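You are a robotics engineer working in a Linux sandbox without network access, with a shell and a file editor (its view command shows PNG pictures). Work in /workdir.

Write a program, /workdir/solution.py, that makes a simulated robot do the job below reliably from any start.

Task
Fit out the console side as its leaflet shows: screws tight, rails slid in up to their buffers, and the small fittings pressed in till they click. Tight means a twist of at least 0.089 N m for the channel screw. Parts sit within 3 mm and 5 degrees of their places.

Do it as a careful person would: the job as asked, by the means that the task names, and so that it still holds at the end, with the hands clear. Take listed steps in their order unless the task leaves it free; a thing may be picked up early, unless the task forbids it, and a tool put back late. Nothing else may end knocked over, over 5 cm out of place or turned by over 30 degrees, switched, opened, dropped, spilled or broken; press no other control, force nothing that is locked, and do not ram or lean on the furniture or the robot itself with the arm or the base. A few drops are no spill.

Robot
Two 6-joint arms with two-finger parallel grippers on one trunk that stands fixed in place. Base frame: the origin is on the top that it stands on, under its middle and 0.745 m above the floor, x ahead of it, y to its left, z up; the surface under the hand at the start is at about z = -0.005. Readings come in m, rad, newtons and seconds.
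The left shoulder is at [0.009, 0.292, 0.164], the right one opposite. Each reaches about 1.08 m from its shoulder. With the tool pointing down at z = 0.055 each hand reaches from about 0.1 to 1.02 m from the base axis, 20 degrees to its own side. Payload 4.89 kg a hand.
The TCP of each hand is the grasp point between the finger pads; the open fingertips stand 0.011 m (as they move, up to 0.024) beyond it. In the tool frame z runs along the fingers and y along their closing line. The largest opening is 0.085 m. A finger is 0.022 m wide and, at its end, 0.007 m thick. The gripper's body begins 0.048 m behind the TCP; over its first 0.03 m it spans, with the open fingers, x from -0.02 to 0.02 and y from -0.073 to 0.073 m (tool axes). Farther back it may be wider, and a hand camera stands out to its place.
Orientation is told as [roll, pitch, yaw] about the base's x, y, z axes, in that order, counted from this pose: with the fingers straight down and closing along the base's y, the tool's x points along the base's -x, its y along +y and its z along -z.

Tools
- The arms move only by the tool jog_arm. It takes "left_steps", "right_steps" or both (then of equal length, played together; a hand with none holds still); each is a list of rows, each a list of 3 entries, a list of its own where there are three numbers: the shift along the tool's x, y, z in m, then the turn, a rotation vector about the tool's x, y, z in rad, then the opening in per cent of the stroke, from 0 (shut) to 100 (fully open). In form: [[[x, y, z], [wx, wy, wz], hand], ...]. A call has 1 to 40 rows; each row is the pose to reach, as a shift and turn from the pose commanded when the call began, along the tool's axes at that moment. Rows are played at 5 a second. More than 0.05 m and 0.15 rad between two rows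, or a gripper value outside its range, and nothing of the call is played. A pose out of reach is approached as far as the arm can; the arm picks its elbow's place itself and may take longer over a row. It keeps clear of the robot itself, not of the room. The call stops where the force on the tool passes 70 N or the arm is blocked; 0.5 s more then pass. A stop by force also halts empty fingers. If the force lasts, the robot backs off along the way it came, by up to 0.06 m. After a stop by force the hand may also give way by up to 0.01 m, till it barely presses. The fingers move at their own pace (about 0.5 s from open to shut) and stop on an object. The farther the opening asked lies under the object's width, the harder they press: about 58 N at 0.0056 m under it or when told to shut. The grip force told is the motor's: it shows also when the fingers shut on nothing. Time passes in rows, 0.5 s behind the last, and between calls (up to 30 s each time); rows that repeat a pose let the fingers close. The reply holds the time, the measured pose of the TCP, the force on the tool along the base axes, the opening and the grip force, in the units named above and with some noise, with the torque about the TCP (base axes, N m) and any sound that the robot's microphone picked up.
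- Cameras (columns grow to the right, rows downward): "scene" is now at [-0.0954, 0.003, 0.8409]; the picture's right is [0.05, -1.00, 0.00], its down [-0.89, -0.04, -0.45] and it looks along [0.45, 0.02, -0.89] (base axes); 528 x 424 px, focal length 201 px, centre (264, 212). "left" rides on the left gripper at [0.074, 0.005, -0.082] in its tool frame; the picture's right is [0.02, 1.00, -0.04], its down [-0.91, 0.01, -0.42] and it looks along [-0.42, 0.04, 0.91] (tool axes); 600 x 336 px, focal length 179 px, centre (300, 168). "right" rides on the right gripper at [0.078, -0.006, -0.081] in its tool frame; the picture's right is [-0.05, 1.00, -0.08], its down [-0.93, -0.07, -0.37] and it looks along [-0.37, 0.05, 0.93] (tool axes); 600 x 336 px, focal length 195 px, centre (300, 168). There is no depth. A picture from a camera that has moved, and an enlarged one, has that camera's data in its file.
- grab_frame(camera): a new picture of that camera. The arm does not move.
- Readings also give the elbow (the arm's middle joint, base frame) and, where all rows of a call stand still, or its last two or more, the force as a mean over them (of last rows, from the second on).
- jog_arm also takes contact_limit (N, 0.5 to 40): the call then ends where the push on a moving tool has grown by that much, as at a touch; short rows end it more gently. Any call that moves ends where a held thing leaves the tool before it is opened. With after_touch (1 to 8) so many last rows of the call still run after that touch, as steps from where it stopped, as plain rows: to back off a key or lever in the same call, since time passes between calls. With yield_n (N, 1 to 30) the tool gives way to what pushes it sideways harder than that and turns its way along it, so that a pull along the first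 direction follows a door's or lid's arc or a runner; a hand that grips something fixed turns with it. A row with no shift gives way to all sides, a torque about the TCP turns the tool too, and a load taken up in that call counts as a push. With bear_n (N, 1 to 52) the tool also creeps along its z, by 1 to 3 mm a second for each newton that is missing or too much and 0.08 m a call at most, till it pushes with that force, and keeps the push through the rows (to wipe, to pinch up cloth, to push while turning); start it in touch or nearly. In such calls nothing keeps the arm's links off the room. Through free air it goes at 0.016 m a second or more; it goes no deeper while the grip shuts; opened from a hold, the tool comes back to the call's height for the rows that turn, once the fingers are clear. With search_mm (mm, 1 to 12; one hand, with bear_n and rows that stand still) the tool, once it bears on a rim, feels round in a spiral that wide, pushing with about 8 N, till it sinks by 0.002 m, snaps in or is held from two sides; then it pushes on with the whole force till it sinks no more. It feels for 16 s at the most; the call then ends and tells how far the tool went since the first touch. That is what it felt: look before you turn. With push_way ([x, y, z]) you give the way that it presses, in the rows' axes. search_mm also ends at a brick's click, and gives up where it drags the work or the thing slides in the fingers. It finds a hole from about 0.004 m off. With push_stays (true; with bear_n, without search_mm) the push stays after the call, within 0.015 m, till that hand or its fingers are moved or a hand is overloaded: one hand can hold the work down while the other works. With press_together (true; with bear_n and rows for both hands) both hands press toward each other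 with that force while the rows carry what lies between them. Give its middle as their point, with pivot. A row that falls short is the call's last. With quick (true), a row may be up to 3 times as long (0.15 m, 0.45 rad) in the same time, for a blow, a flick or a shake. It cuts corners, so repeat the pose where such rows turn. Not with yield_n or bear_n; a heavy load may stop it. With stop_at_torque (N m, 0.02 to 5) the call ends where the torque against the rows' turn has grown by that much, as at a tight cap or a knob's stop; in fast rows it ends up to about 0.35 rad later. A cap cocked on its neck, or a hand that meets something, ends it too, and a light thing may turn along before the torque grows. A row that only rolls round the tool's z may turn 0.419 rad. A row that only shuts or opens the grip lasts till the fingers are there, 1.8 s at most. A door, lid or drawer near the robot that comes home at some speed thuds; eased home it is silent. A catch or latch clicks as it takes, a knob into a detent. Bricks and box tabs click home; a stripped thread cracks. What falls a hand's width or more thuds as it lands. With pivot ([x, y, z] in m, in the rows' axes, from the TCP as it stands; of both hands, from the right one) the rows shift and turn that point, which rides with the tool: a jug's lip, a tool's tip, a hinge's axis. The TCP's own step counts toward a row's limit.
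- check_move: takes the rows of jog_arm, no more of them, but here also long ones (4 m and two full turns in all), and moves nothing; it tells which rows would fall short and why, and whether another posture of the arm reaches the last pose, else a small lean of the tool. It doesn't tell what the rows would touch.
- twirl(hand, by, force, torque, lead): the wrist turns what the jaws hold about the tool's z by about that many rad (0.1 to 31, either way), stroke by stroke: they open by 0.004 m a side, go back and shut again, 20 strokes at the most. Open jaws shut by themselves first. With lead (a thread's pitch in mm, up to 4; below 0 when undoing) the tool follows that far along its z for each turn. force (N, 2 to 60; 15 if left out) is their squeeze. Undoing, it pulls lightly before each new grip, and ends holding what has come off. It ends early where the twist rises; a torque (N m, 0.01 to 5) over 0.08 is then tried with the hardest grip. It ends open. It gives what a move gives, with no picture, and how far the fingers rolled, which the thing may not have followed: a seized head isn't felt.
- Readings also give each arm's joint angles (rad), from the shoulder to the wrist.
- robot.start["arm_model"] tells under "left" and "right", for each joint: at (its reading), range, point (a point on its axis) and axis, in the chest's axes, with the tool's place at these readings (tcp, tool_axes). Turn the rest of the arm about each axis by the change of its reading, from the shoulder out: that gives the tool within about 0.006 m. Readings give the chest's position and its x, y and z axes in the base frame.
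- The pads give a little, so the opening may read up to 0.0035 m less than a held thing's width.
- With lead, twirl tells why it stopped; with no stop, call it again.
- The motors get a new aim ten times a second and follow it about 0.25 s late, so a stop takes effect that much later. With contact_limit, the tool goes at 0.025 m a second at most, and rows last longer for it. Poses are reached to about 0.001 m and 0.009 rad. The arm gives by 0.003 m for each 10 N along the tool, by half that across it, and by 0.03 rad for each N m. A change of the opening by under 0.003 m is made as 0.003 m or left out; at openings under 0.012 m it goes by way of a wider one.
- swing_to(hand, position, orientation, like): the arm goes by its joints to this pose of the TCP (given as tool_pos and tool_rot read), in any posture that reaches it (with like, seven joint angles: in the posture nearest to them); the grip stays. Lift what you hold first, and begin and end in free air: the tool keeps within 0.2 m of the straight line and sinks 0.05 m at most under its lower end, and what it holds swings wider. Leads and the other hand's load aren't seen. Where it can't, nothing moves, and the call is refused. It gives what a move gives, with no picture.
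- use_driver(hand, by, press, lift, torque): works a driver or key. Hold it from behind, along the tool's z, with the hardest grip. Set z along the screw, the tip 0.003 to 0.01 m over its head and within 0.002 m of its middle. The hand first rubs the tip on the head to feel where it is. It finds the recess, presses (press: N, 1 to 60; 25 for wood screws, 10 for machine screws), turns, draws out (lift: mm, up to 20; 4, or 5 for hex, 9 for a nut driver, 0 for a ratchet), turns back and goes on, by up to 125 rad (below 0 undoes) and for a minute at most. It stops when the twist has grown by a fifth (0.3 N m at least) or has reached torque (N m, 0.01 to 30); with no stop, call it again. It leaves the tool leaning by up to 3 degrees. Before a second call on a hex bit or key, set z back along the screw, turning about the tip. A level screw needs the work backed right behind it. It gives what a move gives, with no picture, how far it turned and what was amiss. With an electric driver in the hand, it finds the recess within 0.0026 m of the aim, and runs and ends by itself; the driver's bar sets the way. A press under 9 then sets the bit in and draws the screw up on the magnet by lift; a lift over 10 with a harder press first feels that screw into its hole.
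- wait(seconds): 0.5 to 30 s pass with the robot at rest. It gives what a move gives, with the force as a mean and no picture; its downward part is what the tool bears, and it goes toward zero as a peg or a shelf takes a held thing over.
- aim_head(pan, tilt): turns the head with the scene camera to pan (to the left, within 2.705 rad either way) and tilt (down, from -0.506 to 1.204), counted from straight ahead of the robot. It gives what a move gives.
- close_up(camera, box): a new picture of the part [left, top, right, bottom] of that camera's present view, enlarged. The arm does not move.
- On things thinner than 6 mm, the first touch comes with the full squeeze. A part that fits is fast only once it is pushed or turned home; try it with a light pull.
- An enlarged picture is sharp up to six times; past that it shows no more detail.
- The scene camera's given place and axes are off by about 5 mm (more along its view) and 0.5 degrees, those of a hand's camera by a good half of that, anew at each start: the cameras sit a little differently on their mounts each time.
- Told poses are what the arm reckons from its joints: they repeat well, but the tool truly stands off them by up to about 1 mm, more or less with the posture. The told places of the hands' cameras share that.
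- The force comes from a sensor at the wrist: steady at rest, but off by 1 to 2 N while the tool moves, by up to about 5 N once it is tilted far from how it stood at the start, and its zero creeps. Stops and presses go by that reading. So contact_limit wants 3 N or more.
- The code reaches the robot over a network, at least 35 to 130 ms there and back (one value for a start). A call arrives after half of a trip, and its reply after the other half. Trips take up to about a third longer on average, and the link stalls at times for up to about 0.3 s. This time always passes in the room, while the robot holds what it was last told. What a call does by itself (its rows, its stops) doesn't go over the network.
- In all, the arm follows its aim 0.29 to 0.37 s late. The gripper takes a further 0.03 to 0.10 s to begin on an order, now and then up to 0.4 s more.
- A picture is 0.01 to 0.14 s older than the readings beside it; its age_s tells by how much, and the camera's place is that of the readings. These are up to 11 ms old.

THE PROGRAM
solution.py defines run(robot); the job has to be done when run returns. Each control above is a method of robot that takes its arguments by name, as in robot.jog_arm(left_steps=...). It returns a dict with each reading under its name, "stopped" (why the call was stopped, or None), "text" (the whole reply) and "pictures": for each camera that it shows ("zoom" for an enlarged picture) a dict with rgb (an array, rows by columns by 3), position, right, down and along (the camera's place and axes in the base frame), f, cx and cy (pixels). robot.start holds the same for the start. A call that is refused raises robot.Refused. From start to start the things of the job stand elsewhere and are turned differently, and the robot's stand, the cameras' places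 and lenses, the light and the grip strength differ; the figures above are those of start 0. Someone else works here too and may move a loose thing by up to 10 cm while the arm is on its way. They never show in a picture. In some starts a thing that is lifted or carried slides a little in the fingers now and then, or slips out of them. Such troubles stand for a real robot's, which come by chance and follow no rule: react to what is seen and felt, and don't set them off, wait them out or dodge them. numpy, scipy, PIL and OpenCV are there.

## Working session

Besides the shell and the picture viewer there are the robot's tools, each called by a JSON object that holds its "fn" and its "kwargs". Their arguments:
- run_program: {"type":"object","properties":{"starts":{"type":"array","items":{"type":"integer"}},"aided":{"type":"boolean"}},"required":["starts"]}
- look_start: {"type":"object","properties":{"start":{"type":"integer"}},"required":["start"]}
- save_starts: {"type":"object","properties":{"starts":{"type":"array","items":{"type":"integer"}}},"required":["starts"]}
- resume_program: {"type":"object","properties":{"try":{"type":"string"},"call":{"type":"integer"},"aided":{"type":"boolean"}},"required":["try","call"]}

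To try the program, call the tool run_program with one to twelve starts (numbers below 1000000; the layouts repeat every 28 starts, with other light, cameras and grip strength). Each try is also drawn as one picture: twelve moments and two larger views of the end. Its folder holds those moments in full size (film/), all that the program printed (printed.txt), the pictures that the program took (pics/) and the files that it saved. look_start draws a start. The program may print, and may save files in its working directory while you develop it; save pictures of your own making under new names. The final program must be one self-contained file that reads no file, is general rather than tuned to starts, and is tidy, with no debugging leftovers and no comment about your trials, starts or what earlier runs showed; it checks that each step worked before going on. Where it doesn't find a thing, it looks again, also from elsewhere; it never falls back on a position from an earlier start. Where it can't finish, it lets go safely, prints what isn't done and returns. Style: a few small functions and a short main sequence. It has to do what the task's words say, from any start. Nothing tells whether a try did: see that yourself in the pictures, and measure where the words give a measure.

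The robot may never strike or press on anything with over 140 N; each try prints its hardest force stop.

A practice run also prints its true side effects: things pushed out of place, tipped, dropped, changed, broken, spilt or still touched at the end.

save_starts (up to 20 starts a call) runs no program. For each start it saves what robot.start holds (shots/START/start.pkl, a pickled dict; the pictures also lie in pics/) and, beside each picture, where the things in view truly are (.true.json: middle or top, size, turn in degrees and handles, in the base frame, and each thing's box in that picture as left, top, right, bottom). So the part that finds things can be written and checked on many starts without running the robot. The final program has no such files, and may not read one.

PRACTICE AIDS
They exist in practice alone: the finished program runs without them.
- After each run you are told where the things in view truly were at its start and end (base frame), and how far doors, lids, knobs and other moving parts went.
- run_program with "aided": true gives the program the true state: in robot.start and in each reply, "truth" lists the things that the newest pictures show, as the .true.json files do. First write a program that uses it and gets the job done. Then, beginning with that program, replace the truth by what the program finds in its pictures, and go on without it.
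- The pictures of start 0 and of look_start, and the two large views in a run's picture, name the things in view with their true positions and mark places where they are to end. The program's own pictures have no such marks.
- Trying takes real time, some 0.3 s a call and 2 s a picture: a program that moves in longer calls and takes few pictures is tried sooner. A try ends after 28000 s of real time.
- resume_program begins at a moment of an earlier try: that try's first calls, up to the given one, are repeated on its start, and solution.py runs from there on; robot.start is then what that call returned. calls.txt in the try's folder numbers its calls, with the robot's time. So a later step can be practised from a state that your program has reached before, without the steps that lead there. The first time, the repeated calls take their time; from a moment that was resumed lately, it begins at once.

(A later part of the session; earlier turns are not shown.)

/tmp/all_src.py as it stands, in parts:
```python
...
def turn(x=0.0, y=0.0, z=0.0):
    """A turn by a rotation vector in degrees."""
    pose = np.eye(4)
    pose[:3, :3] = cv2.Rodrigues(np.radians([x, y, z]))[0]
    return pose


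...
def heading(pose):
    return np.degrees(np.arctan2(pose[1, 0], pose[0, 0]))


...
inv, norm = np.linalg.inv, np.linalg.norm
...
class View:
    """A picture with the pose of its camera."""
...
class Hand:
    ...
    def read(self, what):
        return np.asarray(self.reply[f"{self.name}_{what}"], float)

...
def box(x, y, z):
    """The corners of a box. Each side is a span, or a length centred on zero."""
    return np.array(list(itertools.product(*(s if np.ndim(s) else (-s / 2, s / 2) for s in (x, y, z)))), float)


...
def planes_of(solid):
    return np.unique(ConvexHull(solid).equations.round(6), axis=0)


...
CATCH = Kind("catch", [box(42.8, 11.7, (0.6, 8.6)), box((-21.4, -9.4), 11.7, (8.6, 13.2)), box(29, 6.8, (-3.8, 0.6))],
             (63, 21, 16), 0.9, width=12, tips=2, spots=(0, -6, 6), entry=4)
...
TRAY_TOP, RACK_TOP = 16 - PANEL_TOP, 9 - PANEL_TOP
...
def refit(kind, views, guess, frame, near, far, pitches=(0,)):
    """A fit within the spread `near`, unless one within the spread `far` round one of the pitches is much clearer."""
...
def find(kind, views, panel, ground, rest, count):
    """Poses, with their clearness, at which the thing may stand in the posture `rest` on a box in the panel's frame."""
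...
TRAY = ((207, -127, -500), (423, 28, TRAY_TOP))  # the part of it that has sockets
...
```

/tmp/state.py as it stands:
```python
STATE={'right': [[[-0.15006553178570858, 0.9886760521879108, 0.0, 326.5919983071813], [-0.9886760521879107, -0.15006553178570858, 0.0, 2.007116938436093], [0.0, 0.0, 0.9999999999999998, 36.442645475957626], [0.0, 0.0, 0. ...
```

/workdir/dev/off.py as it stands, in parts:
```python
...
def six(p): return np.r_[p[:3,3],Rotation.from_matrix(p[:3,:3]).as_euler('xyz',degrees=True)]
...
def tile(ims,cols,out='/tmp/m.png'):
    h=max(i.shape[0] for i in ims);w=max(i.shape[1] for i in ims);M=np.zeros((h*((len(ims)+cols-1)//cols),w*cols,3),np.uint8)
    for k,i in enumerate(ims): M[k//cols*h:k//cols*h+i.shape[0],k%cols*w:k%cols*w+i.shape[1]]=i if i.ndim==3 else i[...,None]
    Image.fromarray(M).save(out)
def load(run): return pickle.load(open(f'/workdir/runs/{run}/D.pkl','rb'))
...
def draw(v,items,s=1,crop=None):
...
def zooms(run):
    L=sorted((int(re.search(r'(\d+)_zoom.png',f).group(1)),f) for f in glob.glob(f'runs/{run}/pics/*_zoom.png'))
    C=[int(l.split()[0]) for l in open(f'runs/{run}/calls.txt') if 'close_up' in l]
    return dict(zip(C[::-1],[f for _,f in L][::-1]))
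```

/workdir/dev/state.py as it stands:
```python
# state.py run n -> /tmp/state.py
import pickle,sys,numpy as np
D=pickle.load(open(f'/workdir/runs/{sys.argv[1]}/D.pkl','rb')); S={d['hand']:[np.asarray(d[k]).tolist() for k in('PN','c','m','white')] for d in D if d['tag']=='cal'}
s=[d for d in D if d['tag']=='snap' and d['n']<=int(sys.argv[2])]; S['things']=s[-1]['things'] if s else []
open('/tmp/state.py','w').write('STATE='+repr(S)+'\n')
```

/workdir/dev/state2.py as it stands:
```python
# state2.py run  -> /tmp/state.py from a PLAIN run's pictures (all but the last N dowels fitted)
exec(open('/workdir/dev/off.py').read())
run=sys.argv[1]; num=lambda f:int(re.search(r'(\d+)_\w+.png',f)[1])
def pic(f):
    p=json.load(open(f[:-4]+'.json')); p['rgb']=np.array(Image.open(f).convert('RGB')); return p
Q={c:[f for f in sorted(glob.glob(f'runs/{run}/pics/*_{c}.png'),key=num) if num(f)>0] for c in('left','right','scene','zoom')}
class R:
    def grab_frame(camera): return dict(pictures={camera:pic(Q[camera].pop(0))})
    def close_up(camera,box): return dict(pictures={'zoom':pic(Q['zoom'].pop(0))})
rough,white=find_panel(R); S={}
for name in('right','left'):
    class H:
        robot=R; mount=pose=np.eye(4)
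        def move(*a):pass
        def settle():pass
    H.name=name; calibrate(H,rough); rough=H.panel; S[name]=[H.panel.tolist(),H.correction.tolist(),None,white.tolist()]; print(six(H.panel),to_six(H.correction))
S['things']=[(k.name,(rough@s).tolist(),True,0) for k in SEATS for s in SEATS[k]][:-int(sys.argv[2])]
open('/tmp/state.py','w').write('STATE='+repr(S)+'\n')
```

View /workdir/runs/078_start520/film.png

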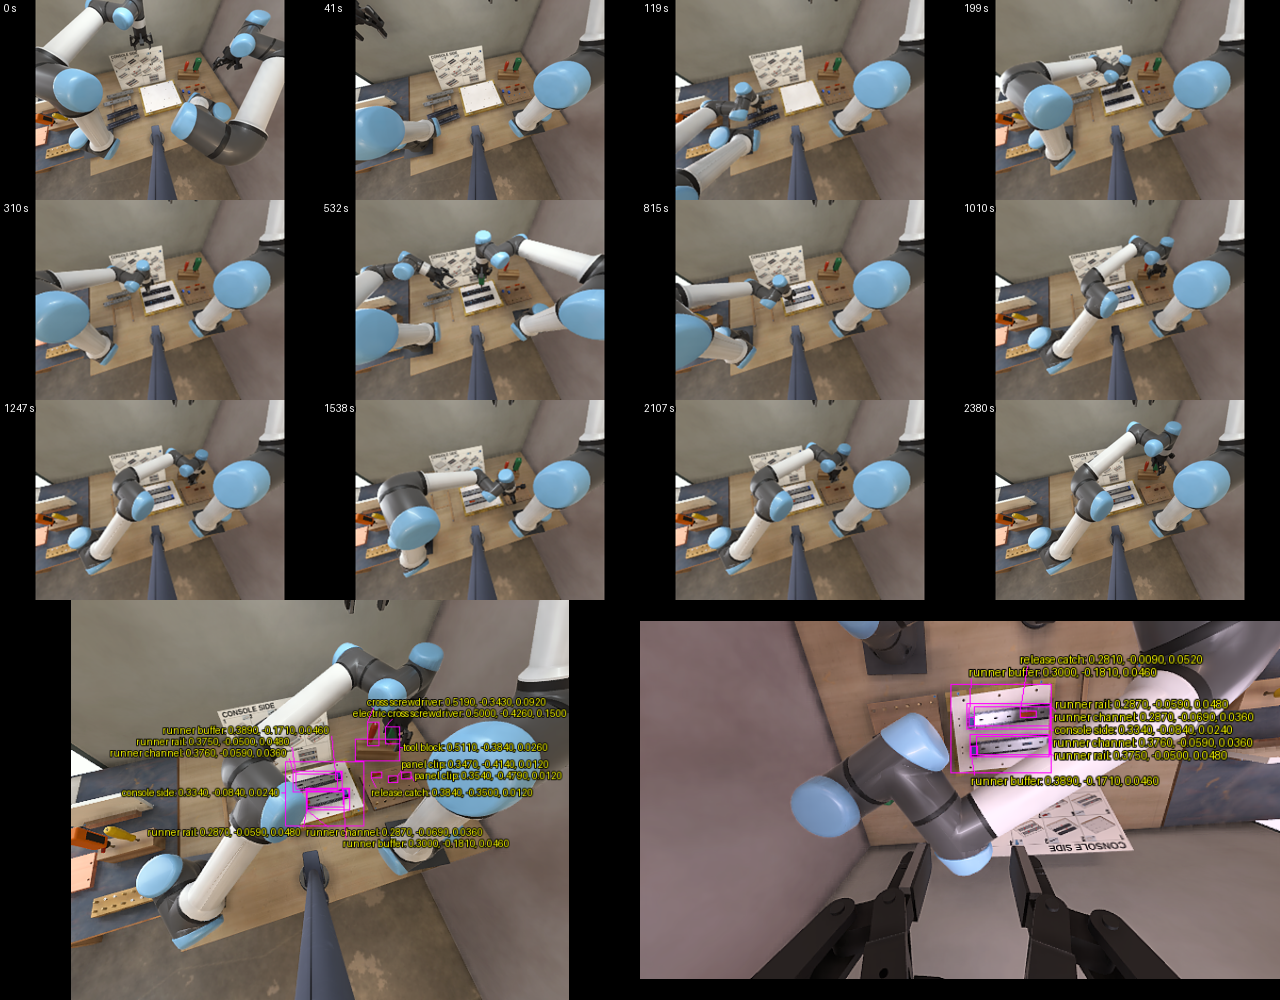

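```bash
cd /workdir && cat dev/off.py; cat src/d_sight.py; python3 - <<'E'
exec(open('/workdir/dev/off.py').read())
from PIL import ImageDraw
Z=zooms('078_start520')
ks=[k for k in sorted(Z) if 473<=k<=575]
ks=[k for k in ks if k in (474,476,483,485,493,506,512,518,522,525,528,531,534,537,540,543,555,561,567,573)]
sheet=Image.new('RGB',(4*450,5*252))
for i,k in enumerate(ks[:20]):
    f=Z[k] if isinstance(Z[k],str) else Z[k]
    im=Image.open(f if f.endswith('.png') else f+'.png').convert('RGB').resize((450,252)); ImageDraw.Draw(im).text((4,4),str(k),fill='yellow')
    sheet.paste(im,(i%4*450,i//4*252))
sheet.save('/tmp/s520.png')
E
```

```text
import glob,json,pickle,sys,time,re
_src=''.join(open(f).read() for f in sorted(glob.glob('/workdir/src/*.py')))
open('/tmp/all_src.py','w').write(_src)
exec(compile(_src,'/tmp/all_src.py','exec'))
from PIL import Image
np.set_printoptions(precision=2,suppress=True,linewidth=200)
def six(p): return np.r_[p[:3,3],Rotation.from_matrix(p[:3,:3]).as_euler('xyz',degrees=True)]
def loadpic(f,corr=np.eye(4)):
    p=json.load(open(f[:-4]+'.json'));p['rgb']=np.array(Image.open(f).convert('RGB'));return View(p,corr)
def unpack(d):
    v=View.__new__(View);v.__dict__.update(d);v.rgb=v.rgb.astype(np.float32);return v
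def ortho(v,P,xr,yr,s,gamma=1,grid=10):
    xs=np.arange(xr[0],xr[1],1/s);ys=np.arange(yr[1],yr[0],-1/s)
    X,Y=np.meshgrid(xs,ys);px=v.project(apply(P,np.dstack([X,Y,0*X]))).astype(np.float32)
    im=cv2.remap(v.rgb,px,None,cv2.INTER_CUBIC);im=(255*(np.clip(im,0,255)/255)**gamma).astype(np.uint8)
    if grid:
        for x in range(int(np.ceil(xr[0]/grid))*grid,int(xr[1]),grid):
            c=int(round((x-xr[0])*s));im[::4,min(c,im.shape[1]-1)]=(0,255,0);cv2.putText(im,str(x),(c+1,10),0,.33,(255,255,0))
        for y in range(int(np.ceil(yr[0]/grid))*grid,int(yr[1]),grid):
            r=min(int(round((yr[1]-y)*s)),im.shape[0]-1);im[r,::4]=(0,255,0);cv2.putText(im,str(y),(1,r-1),0,.33,(255,255,0))
    return im
def tile(ims,cols,out='/tmp/m.png'):
    h=max(i.shape[0] for i in ims);w=max(i.shape[1] for i in ims);M=np.zeros((h*((len(ims)+cols-1)//cols),w*cols,3),np.uint8)
    for k,i in enumerate(ims): M[k//cols*h:k//cols*h+i.shape[0],k%cols*w:k%cols*w+i.shape[1]]=i if i.ndim==3 else i[...,None]
    Image.fromarray(M).save(out)
def load(run): return pickle.load(open(f'/workdir/runs/{run}/D.pkl','rb'))
def small(im,s): return cv2.resize(np.asarray(im).astype(np.uint8),None,fx=s,fy=s,interpolation=cv2.INTER_AREA)
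K={k.name:k for k in (CHANNEL,RAIL,SCREW,BUFFER,CATCH,CLIP,DOWEL,DRIVER)}
TN={CHANNEL:('runner channel',3.75),RAIL:('runner rail',13),SCREW:('channel screw',8),BUFFER:('runner buffer',10.5),CATCH:('release catch',5),CLIP:('panel clip',5),DOWEL:('fluted dowel',15),DRIVER:('electric cross screwdriver',153)}
def truth(kind,src): return [(shift(*1000*np.array(t['centre']))@turn(z=t['yaw']-90*(kind is CLIP))@shift(z=-TN[kind][1]),t['tilt']) for t in src if t['name']==TN[kind][0]]
def whiteof(D):
    PN=[d for d in D if d['tag']=='cal'][0]['PN']; v=unpack([d for d in D if d['tag']=='done'][0]['v']); wh=np.median(v.sample(v.rgb,v.project(apply(PN,[(x,0,0) for x in range(-30,60,10)]))),0); return wh/wh.mean()
def viewof(d,wh=1,hand='L',PN=None):
    v=unpack(d['v']); v.rgb=(v.rgb/wh).astype(np.float32)
    if 'screens' not in d['v']:
        v.screens=[] if 'scene' in d['tag'] else finger_solids(d[hand],d['w'] if hand=='L' else 70)
        if PN is not None: v.screens.append(planes_of(box((195,435),(-140,40),(-42,TRAY_TOP)))@inv(PN))
    return v
def draw(v,items,s=1,crop=None):
    im=np.clip(v.rgb,0,255).astype(np.uint8); im=cv2.resize(im,None,fx=s,fy=s,interpolation=cv2.INTER_CUBIC if s>1 else cv2.INTER_AREA)
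    for kind,P,*txt in items:
        t=Trace(kind,P,v,.3)
        px=(v.project(apply(P,t.points))+.5)*s
        for p,i in zip(px,t.inside): im[int(p[1]),int(p[0])]=(0,255,0) if i else (255,255,0)
        if txt and len(px): cv2.putText(im,txt[0],tuple(px.mean(0).astype(int)+(8,0)),0,.4,(0,255,255))
    if crop and len(px):
        c=np.clip(px.mean(0).astype(int),(crop[0]//2,crop[1]//2),(im.shape[1]-crop[0]//2,im.shape[0]-crop[1]//2)); im=im[c[1]-crop[1]//2:c[1]+crop[1]//2,c[0]-crop[0]//2:c[0]+crop[0]//2]
    return im
K.update({k.name:k for k in (BIT,STAND,LEAFLET)})
def V(d,i=0):
    x=dict(d['v'][i]); x['rgb']=cv2.imdecode(x['rgb'],1); return unpack(x)
def at(D,n,kind=None): return [d for d in D if d.get('n')==n and kind in(None,d['kind'])][-1]
def roomof(D,n=1e9):
    s=[d for d in D if d['tag']=='snap' and d['n']<=n][-1]; room=Room([d for d in D if d['tag']=='cal'][1]['PN'])
    room.things=[Thing(K[k],np.array(p),f,m) for k,p,f,m in s['things']]; return room
def dd(D,n,i=-1,s=.7):
    d=[d for d in D if d.get('n')==n and 'v' in d][i]; return draw(V(d),[(K[d['kind']],d['P'])] if 'P' in d else [],s=s)
def track(D,name,a=0,b=1e9,near=None,r=15):
    PN=[d for d in D if d['tag']=='cal'][1]['PN']; last=None
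    for d in D:
        if a<=d.get('n',-1)<=b and d.get('T'):
            H=[(*apply(inv(PN),1000*np.array(t['centre'])).round(1).tolist(),t.get('yaw'),t.get('tilt')) for t in d['T'] if t['name']==name]
            H=[h for h in H if near is None or norm(np.subtract(h[:2],near))<r]
            if H and H!=last: print(d['n'],H)
            last=H or last
def fakehand(room,side=1):
    class H:
        aim=room.panel@shift(0,0,200); width=20
        def grip(o): pass
        def reaches(*a): return True
    H.side=side; H.opening=20; H.load=None; H.neutral=turn(z=-45*side)@DOWN; H.aim=H.aim@H.neutral; return H
def pp(room,P): P=inv(room.panel)@P; return np.round([*P[:3,3],np.degrees(np.arccos(np.clip(P[2,2],-1,1))),np.degrees(np.arctan2(P[1,2],P[0,2]))]).astype(int)
def glances(run):
    # picture number of each grab_frame call of the left hand
    L=sorted((int(re.search(r'(\d+)_left.png',f).group(1)),f) for f in glob.glob(f'runs/{run}/pics/*_left.png'))
    C=[int(l.split()[0]) for l in open(f'runs/{run}/calls.txt') if 'grab_frame' in l]
    return dict(zip(C[::-1],[f for _,f in L][::-1]))
def zooms(run):
    L=sorted((int(re.search(r'(\d+)_zoom.png',f).group(1)),f) for f in glob.glob(f'runs/{run}/pics/*_zoom.png'))
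    C=[int(l.split()[0]) for l in open(f'runs/{run}/calls.txt') if 'close_up' in l]
    return dict(zip(C[::-1],[f for _,f in L][::-1]))


# ---------------------------------------------------------------- finding things in pictures

WOOD = (40, 33, 27)
COLOURS = np.float32([1, 1, 1, 0])  # sums the colours among the layers


def finger_solids(tool, opening):
    half, tip = opening / 2 + 0.3, tip_reach(opening)
    solids = both_sides(box(22, (half, half + 6), (tip - 37, tip)),
                        box(15, (half + 6, half + 13), (tip - 40, tip - 7)),
                        np.vstack([box(38, (half + 1, half + 20), (tip - 45, tip - 38)),
                                   box(40, (6, 70), (-90, tip - 75))]))
    return [planes_of(solid) @ inv(tool) for solid in solids + [box(60, 80, (-130, -72))]]


def tint_of(rgb):
    return 100 * (rgb + 1) / (rgb + 1).sum(-1, keepdims=True)


def likeness(kind, rgb):
    """How well each pixel has the kind's tint, from 0 to 1."""
    if not kind.tint:
        return np.ones_like(rgb[..., 0])
    slack = max(kind.slack, 0.55 * norm(np.subtract(kind.tint, WOOD)))
    miss = ((tint_of(rgb) - np.float32(kind.tint)) ** 2).sum(-1) / np.float32(slack ** 2)
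    return 1 / (1 + miss ** 3 + (rgb.mean(-1) / kind.shade) ** 6)


def first_hits(solids, eye, rays):
    """For each ray: how far it gets, and the solid and the face's normal that it meets there."""
    depth, index, normal = np.full(len(rays), 1e6), np.full(len(rays), -1), np.zeros((len(rays), 3))
    for k, planes in enumerate(solids):
        slope = rays @ planes[:, :3].T + 1e-12
        ways = -(planes[:, :3] @ eye + planes[:, 3]) / slope
        ways_in = np.where(slope < 0, ways, -np.inf)
        way_in = ways_in.max(1)
        hit = (way_in > 0) & (way_in < np.minimum(depth, np.where(slope > 0, ways, np.inf).min(1)))
        depth[hit], index[hit], normal[hit] = way_in[hit], k, planes[ways_in.argmax(1)[hit], :3]
    return depth, index, normal


@functools.lru_cache(maxsize=40)
def layers(view, kind, blur):
    """A view's colours, made vivid, and their likeness to the kind's."""
    vivid = 2 * view.rgb - view.rgb.mean(2, keepdims=True)
    return cv2.GaussianBlur(np.dstack([vivid, likeness(kind, cv2.GaussianBlur(view.rgb, (0, 0), 0.8))]), (0, 0), blur)


class Trace:
    """The edges that a thing should show in a view, to be laid against the picture at a scale in mm."""

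    def __init__(self, kind, pose, view, scale):
        eye, (points, tangents) = apply(inv(pose), view.pose[:3, 3]), kind.edges.transpose(1, 0, 2)
        distance = norm(points - eye, axis=1)
        across = np.cross(points - eye, tangents)
        across /= norm(across, axis=1, keepdims=True)
        solids = kind.planes + [planes @ pose for planes in view.screens]
        depth, index, normal = map(np.array, zip(*(
            first_hits(solids, eye, (points + way * across - eye) / distance[:, None]) for way in (0.12, -0.12))))
        on_thing = (index >= 0) & (index < len(kind.planes))
        edge = (((normal[0] * normal[1]).sum(1) < 0.8) | (abs(depth[0] - depth[1]) > 2)
                | (np.isin(index, kind.marks).sum(0) == 1))
        seen = (edge & on_thing.any(0) & (abs(depth.min(0) - distance) < 2)
                & view.shows(view.project(apply(pose, points)), 3))
        self.view, self.points, self.across = view, points[seen], across[seen]
        self.bare = np.mean((index.min(0) < len(kind.planes)) | (depth.min(0) > distance - 2))
        self.inside = (1.0 * on_thing[0] - on_thing[1])[seen]  # 1 or -1 on the outline, by the side the thing is on
        step = 2 ** max(0, round(5 * np.log2(scale * view.f / distance.mean())) / 5)
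        self.scale = step * distance.mean() / view.f
        offsets = view.project(apply(pose, self.points + self.across)) - view.project(apply(pose, self.points))
        self.offsets = step * offsets / norm(offsets, axis=1, keepdims=True)
        self.image = layers(view, kind, 0.6 * step)
        if kind is DOWEL:  # its tint tells nothing on a wooden ground
            self.inside *= 1 - np.percentile(self.image[::8, ::8, 3], 70)

    def evidence(self, poses):
        """For each pose and edge point: how plain the edge is there, and how well the tint ends there."""
        pixels = self.view.project(self.points @ poses[:, :3, :3].transpose(0, 2, 1) + poses[:, None, :3, 3])
        a, b = (self.view.sample(self.image, pixels + way * self.offsets) for way in (1, -1))
        contrast = abs(a - b) @ COLOURS / ((a + b) @ COLOURS + 90)
        return contrast / (contrast + 0.08), (a - b)[..., 3] * self.inside


def fit(kind, views, guess, frame, spread):
    """Lays a thing's edges on the views. It may be off the guess by `spread` (mm, degrees) in the frame's axes.

    Gives its pose, and how clearly it shows there: about 1 where it is in plain view.
    """
    free = np.diag(spread)[np.flatnonzero(spread)]

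    def poses(errors):
        six = errors @ free
        moves = np.tile(np.eye(4), (len(six), 1, 1))
        moves[:, :3, 3], moves[:, :3, :3] = six[:, :3], Rotation.from_rotvec(six[:, 3:], degrees=True).as_matrix()
        return frame @ moves @ inv(frame) @ guess

    def best_of(errors):
        scores = np.hstack([sum(trace.evidence(poses(errors))) for trace in traces]).mean(1)
        return errors[np.argmax(scores - 0.004 * (errors ** 2).sum(1) - (abs(errors) > 2.5).sum(1))]

    error, units = np.zeros(len(free)), np.eye(len(free))
    reach = max(0.8, min(max(spread[:3]), 0.3 * np.median(np.ptp(kind.bounds, axis=0)), 30))
    for scale in np.geomspace(reach, 0.35, 5):
        pose = poses(error[None])[0]
        traces = [trace for trace in (Trace(kind, pose, view, scale) for view in views) if len(trace.points) > 8]
        if not traces:
            return guess, 0.0
        if scale == reach:
            error = best_of(np.random.default_rng(0).normal(0, 0.7, (400, len(free))))
        slopes = np.vstack([np.transpose([((apply(inv(pose) @ moved, trace.points) - trace.points) * trace.across).sum(1)
                                          for moved in poses(error + 0.01 * units)]) / trace.scale
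                            for trace in traces]) / 0.01
        for way in 2 * list(np.linalg.svd(slopes, full_matrices=False)[2]):
            step = min(0.1, 0.25 / (abs(slopes @ way).max() + 1e-6))
            error = best_of(error + np.arange(-20, 21)[:, None] * step * way)
    pose = poses(error[None])[0]
    return pose, clearness(traces, pose) / kind.plain


def clearest(results):
    return max(results, key=lambda result: result[1], default=(None, 0.0))


def refit(kind, views, guess, frame, near, far, pitches=(0,)):
    """A fit within the spread `near`, unless one within the spread `far` round one of the pitches is much clearer."""
    close = clearest(fit(kind, views, guess, frame, np.multiply(near, share)) for share in (0.35, 1))
    wide = clearest(fit(kind, views, frame @ turn(y=pitch) @ inv(frame) @ guess, frame, far) for pitch in pitches)
    if wide[1] < close[1] + 0.1:
        return close
    return clearest([wide, fit(kind, views, wide[0], frame, np.multiply(far, 0.4))])


def clearness(traces, pose):
    """How much better the edges lie on the pictures at this pose than a little beside it."""
    gains = []
    for trace in traces:
        beside = [shift(*6 * trace.scale * trace.view.pose[:3, :2] @ (np.cos(a), np.sin(a)))
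                  for a in np.arange(8) * np.pi / 4]
        edges, tints = trace.evidence(np.array([np.eye(4)] + beside) @ pose)
        inner = trace.view.project(apply(pose, 0.7 * trace.points + 0.3 * trace.points.mean(0)))
        tinted = min(1.0, 1.5 * trace.view.sample(trace.image, inner)[:, 3].mean())
        gains.append(tinted * min(1.0, 3 * trace.bare) * ((edges + tints)[0] - np.median((edges + tints)[1:], axis=0)))
    return float(np.concatenate(gains).mean())


def standing_out(rgb):
    """How much each pixel differs from those round it, from 0 to 1."""
    ground = cv2.medianBlur(np.clip(rgb, 0, 255).astype(np.uint8), 41).astype(np.float32)
    contrast = abs(rgb - ground).sum(2) / ((rgb + ground).sum(2) + 30)
    return contrast / (contrast + 0.08)


def colours_at(view, places):
    return view.sample(cv2.GaussianBlur(view.rgb, (0, 0), 0.8), view.project(places))


def in_sight(view, places):
    eye = view.pose[:3, 3]
    free = first_hits(view.screens, eye, (places - eye).reshape(-1, 3))[0] > 0.85
    return view.shows(view.project(places)) & free.reshape(places.shape[:-1])


def relief(views, places, level):
    """How plainly something at the places rises over the ground: two views then show the ground behind it differently."""
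    signs = []
    for view in views:
        behind = view.on_level(view.project(places), level)
        a, b = (colours_at(other, behind) for other in views)
        signs.append(standing_out(a - b + np.median(b)) * np.all([in_sight(other, behind) for other in views], axis=0))
    return np.min(signs, axis=0)


def signs_of(kind, views, places, level):
    """How much each of the places looks like a part of such a thing, from 0 to 1."""
    rgb = colours_at(views[0], places)
    if kind is CLIP:
        return np.clip(1 - rgb.mean(2) / np.median(rgb), 0, 1) ** 2
    if kind.turns == ROUND:
        tops = places + 0.9 * (places - level) * (0, 0, 1)
        return (1 + likeness(kind, rgb)) * (relief(views, places, level) + relief(views, tops, level)) / 4
    if kind.long:  # steel is bluer than the bench
        blueness = tint_of(rgb) @ (-1, 0, 1)
        bench = np.percentile(blueness, 35)
        return np.clip((blueness - bench) / max(4, -0.8 * bench), 0, 1)
    return likeness(kind, rgb) * standing_out(rgb)


def likely_places(kind, views, panel, ground, size, count):
    """Frames on the ground where the pictures look most like a thing of this kind and size, with scores."""
    cell, level = min(size[:2]) / 8, panel[2, 3] + ground[1][2]
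    rim = apply(inv(panel), views[0].on_level(views[0].size * [(0, 0), (0, 1), (1, 0), (1, 1)], level))
    low, high = np.clip([rim.min(0), rim.max(0)], *np.clip(ground, -620, 620))[:, :2]
    x, y = np.meshgrid(*(np.arange(a - 8 * cell, b + 8 * cell, cell) for a, b in zip(low, high)))
    places = apply(panel, np.dstack([x, y, 0 * x + ground[1][2] + size[2] / 2]))
    signs = signs_of(kind, views, places, level) * in_sight(views[0], places)
    yaws, scores = np.arange(0, 180, 4 if size[0] > 4 * size[1] else 15), []
    half = int(norm(size[:2]) / 2 / cell) + 4
    grid = cell * (np.arange(-half, half + 1) + 1j * np.arange(-half, half + 1)[:, None])
    for yaw in yaws:
        local = grid * np.exp(-1j * np.radians(yaw))
        beyond = np.maximum(abs(local.real) - size[0] / 2, abs(local.imag) - size[1] / 2) / cell
        inner, ring = beyond <= 0, (beyond > 0) & (beyond < 3.5)
        scores.append(cv2.filter2D(signs, -1, inner / inner.sum() - ring / ring.sum(), borderType=cv2.BORDER_CONSTANT))
    best, yaw = np.max(scores, axis=0), yaws[np.argmax(scores, axis=0)]
    peaks = map(tuple, np.argwhere(((best > 0.08) & (best == cv2.dilate(best, np.ones((11, 11)))))[8:-8, 8:-8]) + 8)
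    return [(panel @ shift(x[peak], y[peak], ground[1][2]) @ turn(z=yaw[peak]), best[peak])
            for peak in sorted(peaks, key=lambda peak: -best[peak])[:count]]


def find(kind, views, panel, ground, rest, count):
    """Poses, with their clearness, at which the thing may stand in the posture `rest` on a box in the panel's frame."""
    corners = apply(rest, kind.corners)
    low, high = np.maximum(corners.min(0), (-1e3, -1e3, 0)), corners.max(0)
    size = high - low
    if kind is CLIP:  # it is coloured like the tray, so the dark groove in its top is looked for
        size *= (1, 0.35, 1.8)
    turns = [a for a in range(0, 360, 90 if max(size[:2]) < 2 * min(size[:2]) else 180)
             if not (a and (a in kind.turns or a - 90 in kind.turns[1:]))]
    found = []
    for place, score in likely_places(kind, views, panel @ shift(z=low[2]), ground, size, count):
        ray = place[:3, 3] - views[0].pose[:3, 3]
        slack = 3 + size[:2] / 15 + 0.4 * size[2] * norm(ray[:2]) / -ray[2]
        spread = ((2, 2, 0, 0, 0, 0) if kind.turns == ROUND else (5, 2, 0, 0, 0, 4) if kind is CLIP
                  else (*slack, 0, 0, 0, 4 if kind.long else 20))
        centred = shift(*-(low + high)[:2] / 2, -low[2]) @ rest
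        pose, clear = clearest(fit(kind, views, place @ turn(z=a) @ centred, place @ turn(z=a), spread) for a in turns)
        found.append((pose, np.sqrt(max(0, 2.5 * clear * score)) if kind.turns == ROUND or kind is CLIP else clear))
    return found


def best_row(found, count):
    """The evenly spaced row of so many things that the finds bear out best, if there is one: clearer than each find alone."""
    points, clear = np.array([pose[:3, 3] for pose, _ in found]), np.array([clear for _, clear in found])
    best, row = 0.0, []
    for a, b in itertools.combinations(points, 2):
        miss = norm(np.linspace(a, b, count)[:, None] - points, axis=2)
        support = clear * np.clip(1 - (miss / 6) ** 2, 0, 1)
        if norm(a - b) > 20 * count and support.max(1).min() > 0.1 and support.max(1).sum() > best:
            best, members = support.max(1).sum(), support.argmax(1)
            step, first = np.polyfit(range(count), points[members], 1, w=clear[members] ** 2)
            row = [(shift(*first + k * step), 1.6 * clear[members].mean()) for k in range(count)]
    return row
```

View /tmp/s520.png

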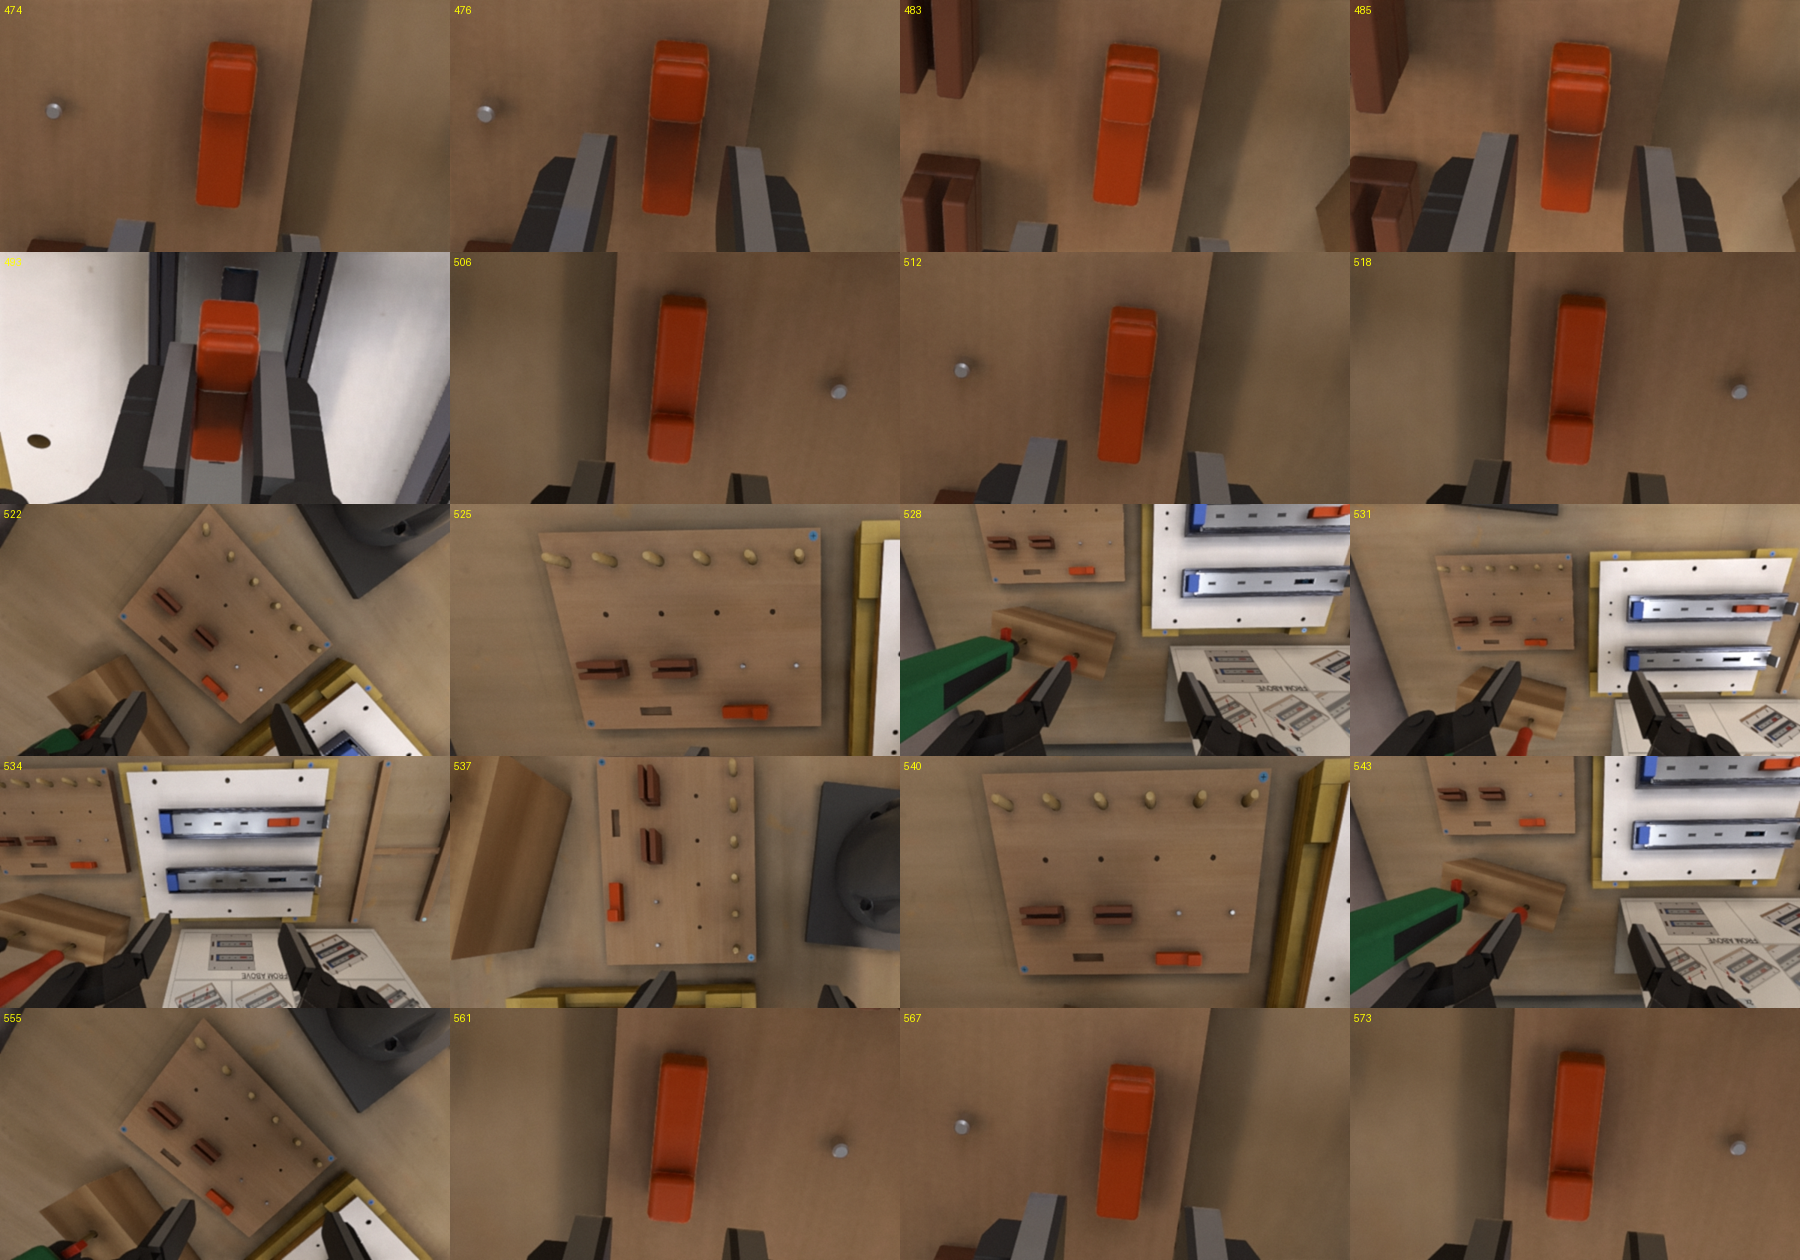

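```bash
cd /workdir && sed -n 1,200p src/f_room.py; python3 dev/state2.py 078_start520 1; cat > /tmp/c1.py <<'E'
exec(open('/workdir/dev/off.py').read())
exec(open('/tmp/state.py').read())
PN,corr,_,white=[None if x is None else np.array(x) for x in STATE['left']]
Z=zooms('078_start520')
def view(k):
    f=Z[k]; p=json.load(open(f[:-4]+'.json')); p['rgb']=np.array(Image.open(f).convert('RGB')); v=View(p,corr,white)
    v.screens=[planes_of(box((195,435),(-140,40),(-42,TRAY_TOP)))@inv(PN)]; return v
vs=[view(522),view(525)]
F=sorted(find(CATCH,vs,PN,TRAY,np.eye(4),10),key=lambda r:-r[1]); P=F[0][0]
print([(six(inv(PN)@p).round(1),round(q,2)) for p,q in F[:2]])
if abs(heading(inv(PN)@P))>90: P=P@turn(z=180)
ims=[]
for k in (474,476,506,512,518,522,525,537,540,555):
    v=view(k); R=[]
    for a in (0,180):
        p,q=refit(CATCH,[v],P@turn(z=a),P,(3,3,0,0,0,3),(8,8,0,0,0,20)); R.append((p,q))
        if k in (476,506,512,525): ims.append(draw(v,[(CATCH,p)],s=1.5,crop=(300,480)))
    print(k,*['%.3f %s'%(q,six(inv(P)@p)[[0,1,5]].round(1)) for p,q in R])
tile(ims,8)
E
python3 /tmp/c1.py
```

```text
# ---------------------------------------------------------------- the arms in the room

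COLUMNS = [(*SHOULDER[:2], (60, 100, 240, 300), (92, 65, 65, -100)),  # x, y, levels and radii of an arm's foot
           (30, 285, (60, 110, 620, 700), (-50, 60, 60, -100))]  # and of its upper arm when parked


def arm_shape(side, tool, opening):
    """The arm and its hand as balls (x, y, z, radius), and the spare to the ends of its reach in mm."""
    base, axis = SHOULDER * (1, side, 1), tool[:3, 2]
    wrist = tool[:3, 3] - 242 * axis
    radius = norm((wrist - base)[:2])
    pan = np.arctan2(*(wrist - base)[1::-1]) + side * np.arcsin(134 / max(radius, 134))
    out, left = np.array([np.cos(pan), np.sin(pan), 0]), np.array([-np.sin(pan), np.cos(pan), 0])
    inward, back = -side * left, np.cross(left, axis)
    back /= norm(back)
    forearm_end = wrist + 100 * back - 127 * inward
    span = complex((forearm_end - base) @ out, forearm_end[2] - base[2])
    lift = np.angle(span) + np.arccos(min((425 ** 2 - 392 ** 2 + abs(span) ** 2) / (850 * abs(span)), 1))
    elbow = base + 425 * (np.cos(lift) * out + (0, 0, np.sin(lift))) + 7 * inward
    arm = [(*elbow, 48), (*elbow + 20 * inward, 65), (*forearm_end - (0, 0, 50), 45), (*wrist + 50 * back, 50)]
    arm += [(*forearm_end + way * inward, 52) for way in (-20, 30, 80, 127)]
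    arm += [(*forearm_end + share * (elbow - forearm_end), 48) for share in (0.15, 0.3, 0.45)]
    half, tip = opening / 2, tip_reach(opening)
    finger = [(x, half + 3, tip - z, 3.5) for x in (-7.5, 0, 7.5) for z in (3.5, 12, 20, 28)]
    finger += [(x, half + 3, tip - 1, 1) for x in (-10, 10)]
    finger += [(x, half + y, tip - z, 6) for x in (-4, 4) for y, z in ((7, 12), (7.5, 19), (8, 26))]
    finger += [(x, y, tip - z, 7) for x in (-13, 13) for y, z in ((half + 6, 44), (half + 15, 44), (0.6 * half + 10, 60))]
    finger += [(0, half + 9, tip - 38, 13), (0, half + 16, tip - 53, 16), (0, 0.6 * half + 36, tip - 70, 17),
               (0, 0.2 * half + 52, tip - 85, 18), (0, 35, -90, 25)]
    hand = np.array([(x, way * y, z, r) for x, y, z, r in finger for way in (1, -1)]
                    + [(0, 0, z, 47) for z in (-100, -140, -190, -242)] + [(84, 0, -92, 32), (50, 0, -120, 30)])
    roll = np.degrees(np.arccos(np.clip(back @ tool[:3, 0], -1, 1)))
    balls = np.vstack([arm, np.c_[apply(tool, hand[:, :3]), hand[:, 3]]])
    off_other = [norm(balls[:, :2] - (x, -side * y), axis=1) - balls[:, 3] - np.interp(balls[:, 2], levels, radii)
                 for x, y, levels, radii in COLUMNS]
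    return balls, min(800 - abs(span), radius - 190, 168 - roll, np.min(off_other))


@dataclasses.dataclass(eq=False)
class Thing:
    kind: Kind
    pose: np.ndarray
    fitted: bool = False
    margin: float = 0.0  # to be kept round it
    stray: bool = False  # it has fallen, or was put aside
    jumps: int = 0  # how often it was not where the last look had it


class Room:
    """The workplace round the panel, and the things seen in it."""

    FIXTURES = {"bench": ((-2000, -2000, -500), (2000, 2000, -PANEL_TOP)),
                "side wall": ((600, -2000, -500), (2000, 2000, 2000)),
                "back wall": ((-2000, 430, -500), (2000, 2000, 2000)),
                "jig": ((-167, -137, -500), (167, 137, -18)),
                "near stops": ((-167, -137, -500), (167, -76, -8)),
                "far stops": ((-167, 76, -500), (167, 137, -8)),
                "panel": ((-150, -120, -500), (150, 120, 0)),
                "tray": ((195, -139, -500), (435, 40, TRAY_TOP))}

    def __init__(self, panel, head_error=np.eye(4)):
        self.panel, self.things = panel, []
        self.head_error = head_error  # from where the head camera has a thing to where it is
        self.dismissed = []  # things that are no longer there, or were not at a closer look
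        self.misses = []  # grasps that did not get their thing
        self.sockets = []  # the poses from which things were drawn in the present step
        self.lost = False  # a thing has got out of sight
        self.lookouts = []  # poses of the left hand, each with its view as the present step began

    def loose(self, kind):
        return [thing for thing in self.things if thing.kind is kind and not thing.fitted]

    def emptied(self, pose):
        """Whether a thing was drawn from here in the present step."""
        return any(gap(pose, socket)[0] < 4 for socket in self.sockets)

    def dismiss(self, thing):
        self.things.remove(thing)
        if thing.stray:
            self.lost = True
        else:
            self.dismissed.append(thing)

    def forget(self, kind):
        """Drops what is known of the loose things of a kind, and of where they are not."""
        self.things = [thing for thing in self.things if thing.fitted or thing.kind is not kind]
        self.dismissed = [thing for thing in self.dismissed if thing.kind is not kind]

    def look(self, hand, points, margin=12):
        view = hand.look(points, margin)
        view.screens += [planes_of(box(*np.transpose(self.FIXTURES[name]))) @ inv(self.panel)
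                         for name in ("jig", "panel", "tray")]
        view.screens += [planes_of(box(*np.transpose(solid))) @ inv(thing.pose) for thing in self.things
                         if thing.fitted and thing.kind is CHANNEL for solid in CHANNEL.boxes]
        return view

    def clearance(self, balls, without=None):
        """How far the balls keep off everything but the one thing."""
        blocks = [(self.panel, *bounds) for bounds in self.FIXTURES.values()]
        blocks += [(thing.pose, low - thing.margin, high + thing.margin)
                   for thing in self.things if thing is not without for low, high in thing.kind.boxes]
        poses, low, high = (np.array(column, float) for column in zip(*blocks))
        local = (balls[:, :3] - poses[:, None, :3, 3]) @ poses[:, :3, :3]
        outside = np.maximum(low[:, None] - local, local - high[:, None])
        return (norm(np.maximum(outside, 0), axis=2) + np.minimum(outside.max(2), 0) - balls[:, 3]).min()

    def afloat(self, kind, pose):
        """How far a thing at this pose keeps off everything else."""
        return self.clearance(np.c_[apply(pose, kind.corners), 0 * kind.corners[:, 0]])

    def spare(self, hand, tool, opening, without=None, stretch=0.0):
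        balls, reach = arm_shape(hand.side, tool, opening)
        return min(reach + stretch, self.clearance(balls, without))

    def spare_along(self, hand, path, stretch):
        """The least room on the way, against what its ends have."""
        poses = [blend(a, b, share) for a, b in zip([hand.aim] + path, path)
                 for share in np.linspace(0, 1, 2 + int(gap(a, b)[0] / 20 + gap(a, b)[1] / 10))]
        checks = [[self.spare(hand, pose, max(hand.width, hand.opening), stretch=stretch) for pose in poses]]
        if hand.load:
            points = hand.load.kind.outline
            checks.append([self.clearance(np.c_[apply(pose @ hand.load.pose, points), np.full(len(points), 12)])
                           for pose in poses])
        return min(min(spares) - min(0, spares[0], spares[-1]) for spares in checks)

    def above(self, hand, pose, neutral):
        """A pose as high as the neutral one: straight over the pose, or else as little as may be toward the neutral."""
        tops = [blend(at_height(pose, max(pose[2, 3], neutral[2, 3])), neutral, share) for share in (0, 0.1, 0.2, 0.4)]
        return next((top for top in tops if self.spare(hand, top, hand.opening) > 0), tops[0])

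    def way(self, hand, goal, level=75.0):
        """A free way to the goal, if there is one, with the TCP at least `level` over the panel in between.

        It leads straight up and down if it can, else aslant by way of the panel's middle.
        """
        for (stretch, slant), rise in itertools.product(((0, 0), (30, 0), (30, 0.3), (30, 0.8)), (0, 50, 120, 220)):
            neutral = shift(*self.panel[:3, 3] + (0, 0, level + rise)) @ hand.neutral
            first, last = (self.above(hand, pose, neutral) for pose in (hand.aim, goal))
            first = blend(first, neutral, slant)
            middle = shift(*self.panel[:2, 3], (first[2, 3] + last[2, 3]) / 2)
            as_first, neutral, as_last = (middle @ shift(*-pose[:3, 3]) @ pose for pose in (first, neutral, last))
            for via in ([], [as_first, as_last], [as_first, neutral, as_last]):
                way = [first, *via, last, goal]
                if self.spare_along(hand, way, stretch) > -1 and hand.reaches(*way):
                    return way
        return None

    def travel(self, hand, goal, level=75.0, step=35.0):
        way = self.way(hand, goal, level)
        if not way:
            raise Trouble(f"the {hand.name} arm has no free way")
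        hand.move(*way, step=step, rows=3)

    def face(self, hand, target, distance, tilts=(0, 15, 30), yaws=(0, -45, -90, 45, -135, 90), show=None):
        """Brings the hand's camera before the target at one of the tilts and yaws. Tells whether it could.

        Of points that it is to show, it gets as many as it can into the picture.
        """
        tools = [shift(*target) @ turn(z=yaw * hand.side) @ turn(y=-tilt) @ shift(z=distance)
                 @ turn(y=slant) @ DOWN @ shift(*-hand.mount[:3, 3])
                 for tilt, yaw, slant in itertools.product(tilts, yaws, (10, 22))]
        if show is not None:
            tools.sort(key=lambda tool: -in_sight(hand.view_from(tool), show).sum())
        for tool in tools:
            way = self.spare(hand, tool, hand.opening) > 3 and self.way(hand, tool)
            if way:
                hand.move(*way, rows=3)
                return True
        return False
[334.5  -83.7   32.8    0.     0.   -83.43] [ 2.98 -2.69  1.01  0.08  0.19  0.08]
[334.83 -83.93  32.53   0.     0.   -83.61] [ 2.6  -0.93  0.88 -0.19  0.1   0.01]
[(array([270.1,  20.2, -26. ,   0. ,   0. ,   0. ]), 0.73), (array([400. , -26.1, -26. ,   0. ,   0. ,   2.8]), 0.2)]
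474 1.001 [-0.2 -0.5  0. ] 0.735 [ -0.4  -0.5 180. ]
476 1.063 [-0.3 -0.5  0. ] 0.745 [ -0.4  -0.6 179.9]
506 0.923 [ 0.1 -0.3  0. ] 0.948 [  -3.2   -0.4 -179.7]
512 1.001 [-0.4 -0.5  0.1] 0.746 [ -0.5  -0.6 179.9]
518 0.937 [ 0.3 -0.1 -0. ] 0.952 [  -3.    -0.1 -179.6]
522 0.782 [ 0.3 -0.1  0.1] 0.703 [ -0.5  -0.5 176.7]
525 0.681 [-0.3  0.  -0.4] 0.546 [ -0.9  -0.4 177.9]
537 0.858 [-0.3 -0.1 -0.2] 0.603 [ -0.4  -0.7 173.7]
540 0.778 [ 0.2 -0.4  0. ] 0.615 [  0.2  -0.6 178.5]
555 0.806 [ 0.3 -0.   0.2] 0.633 [  0.2  -0.4 175.4]
```

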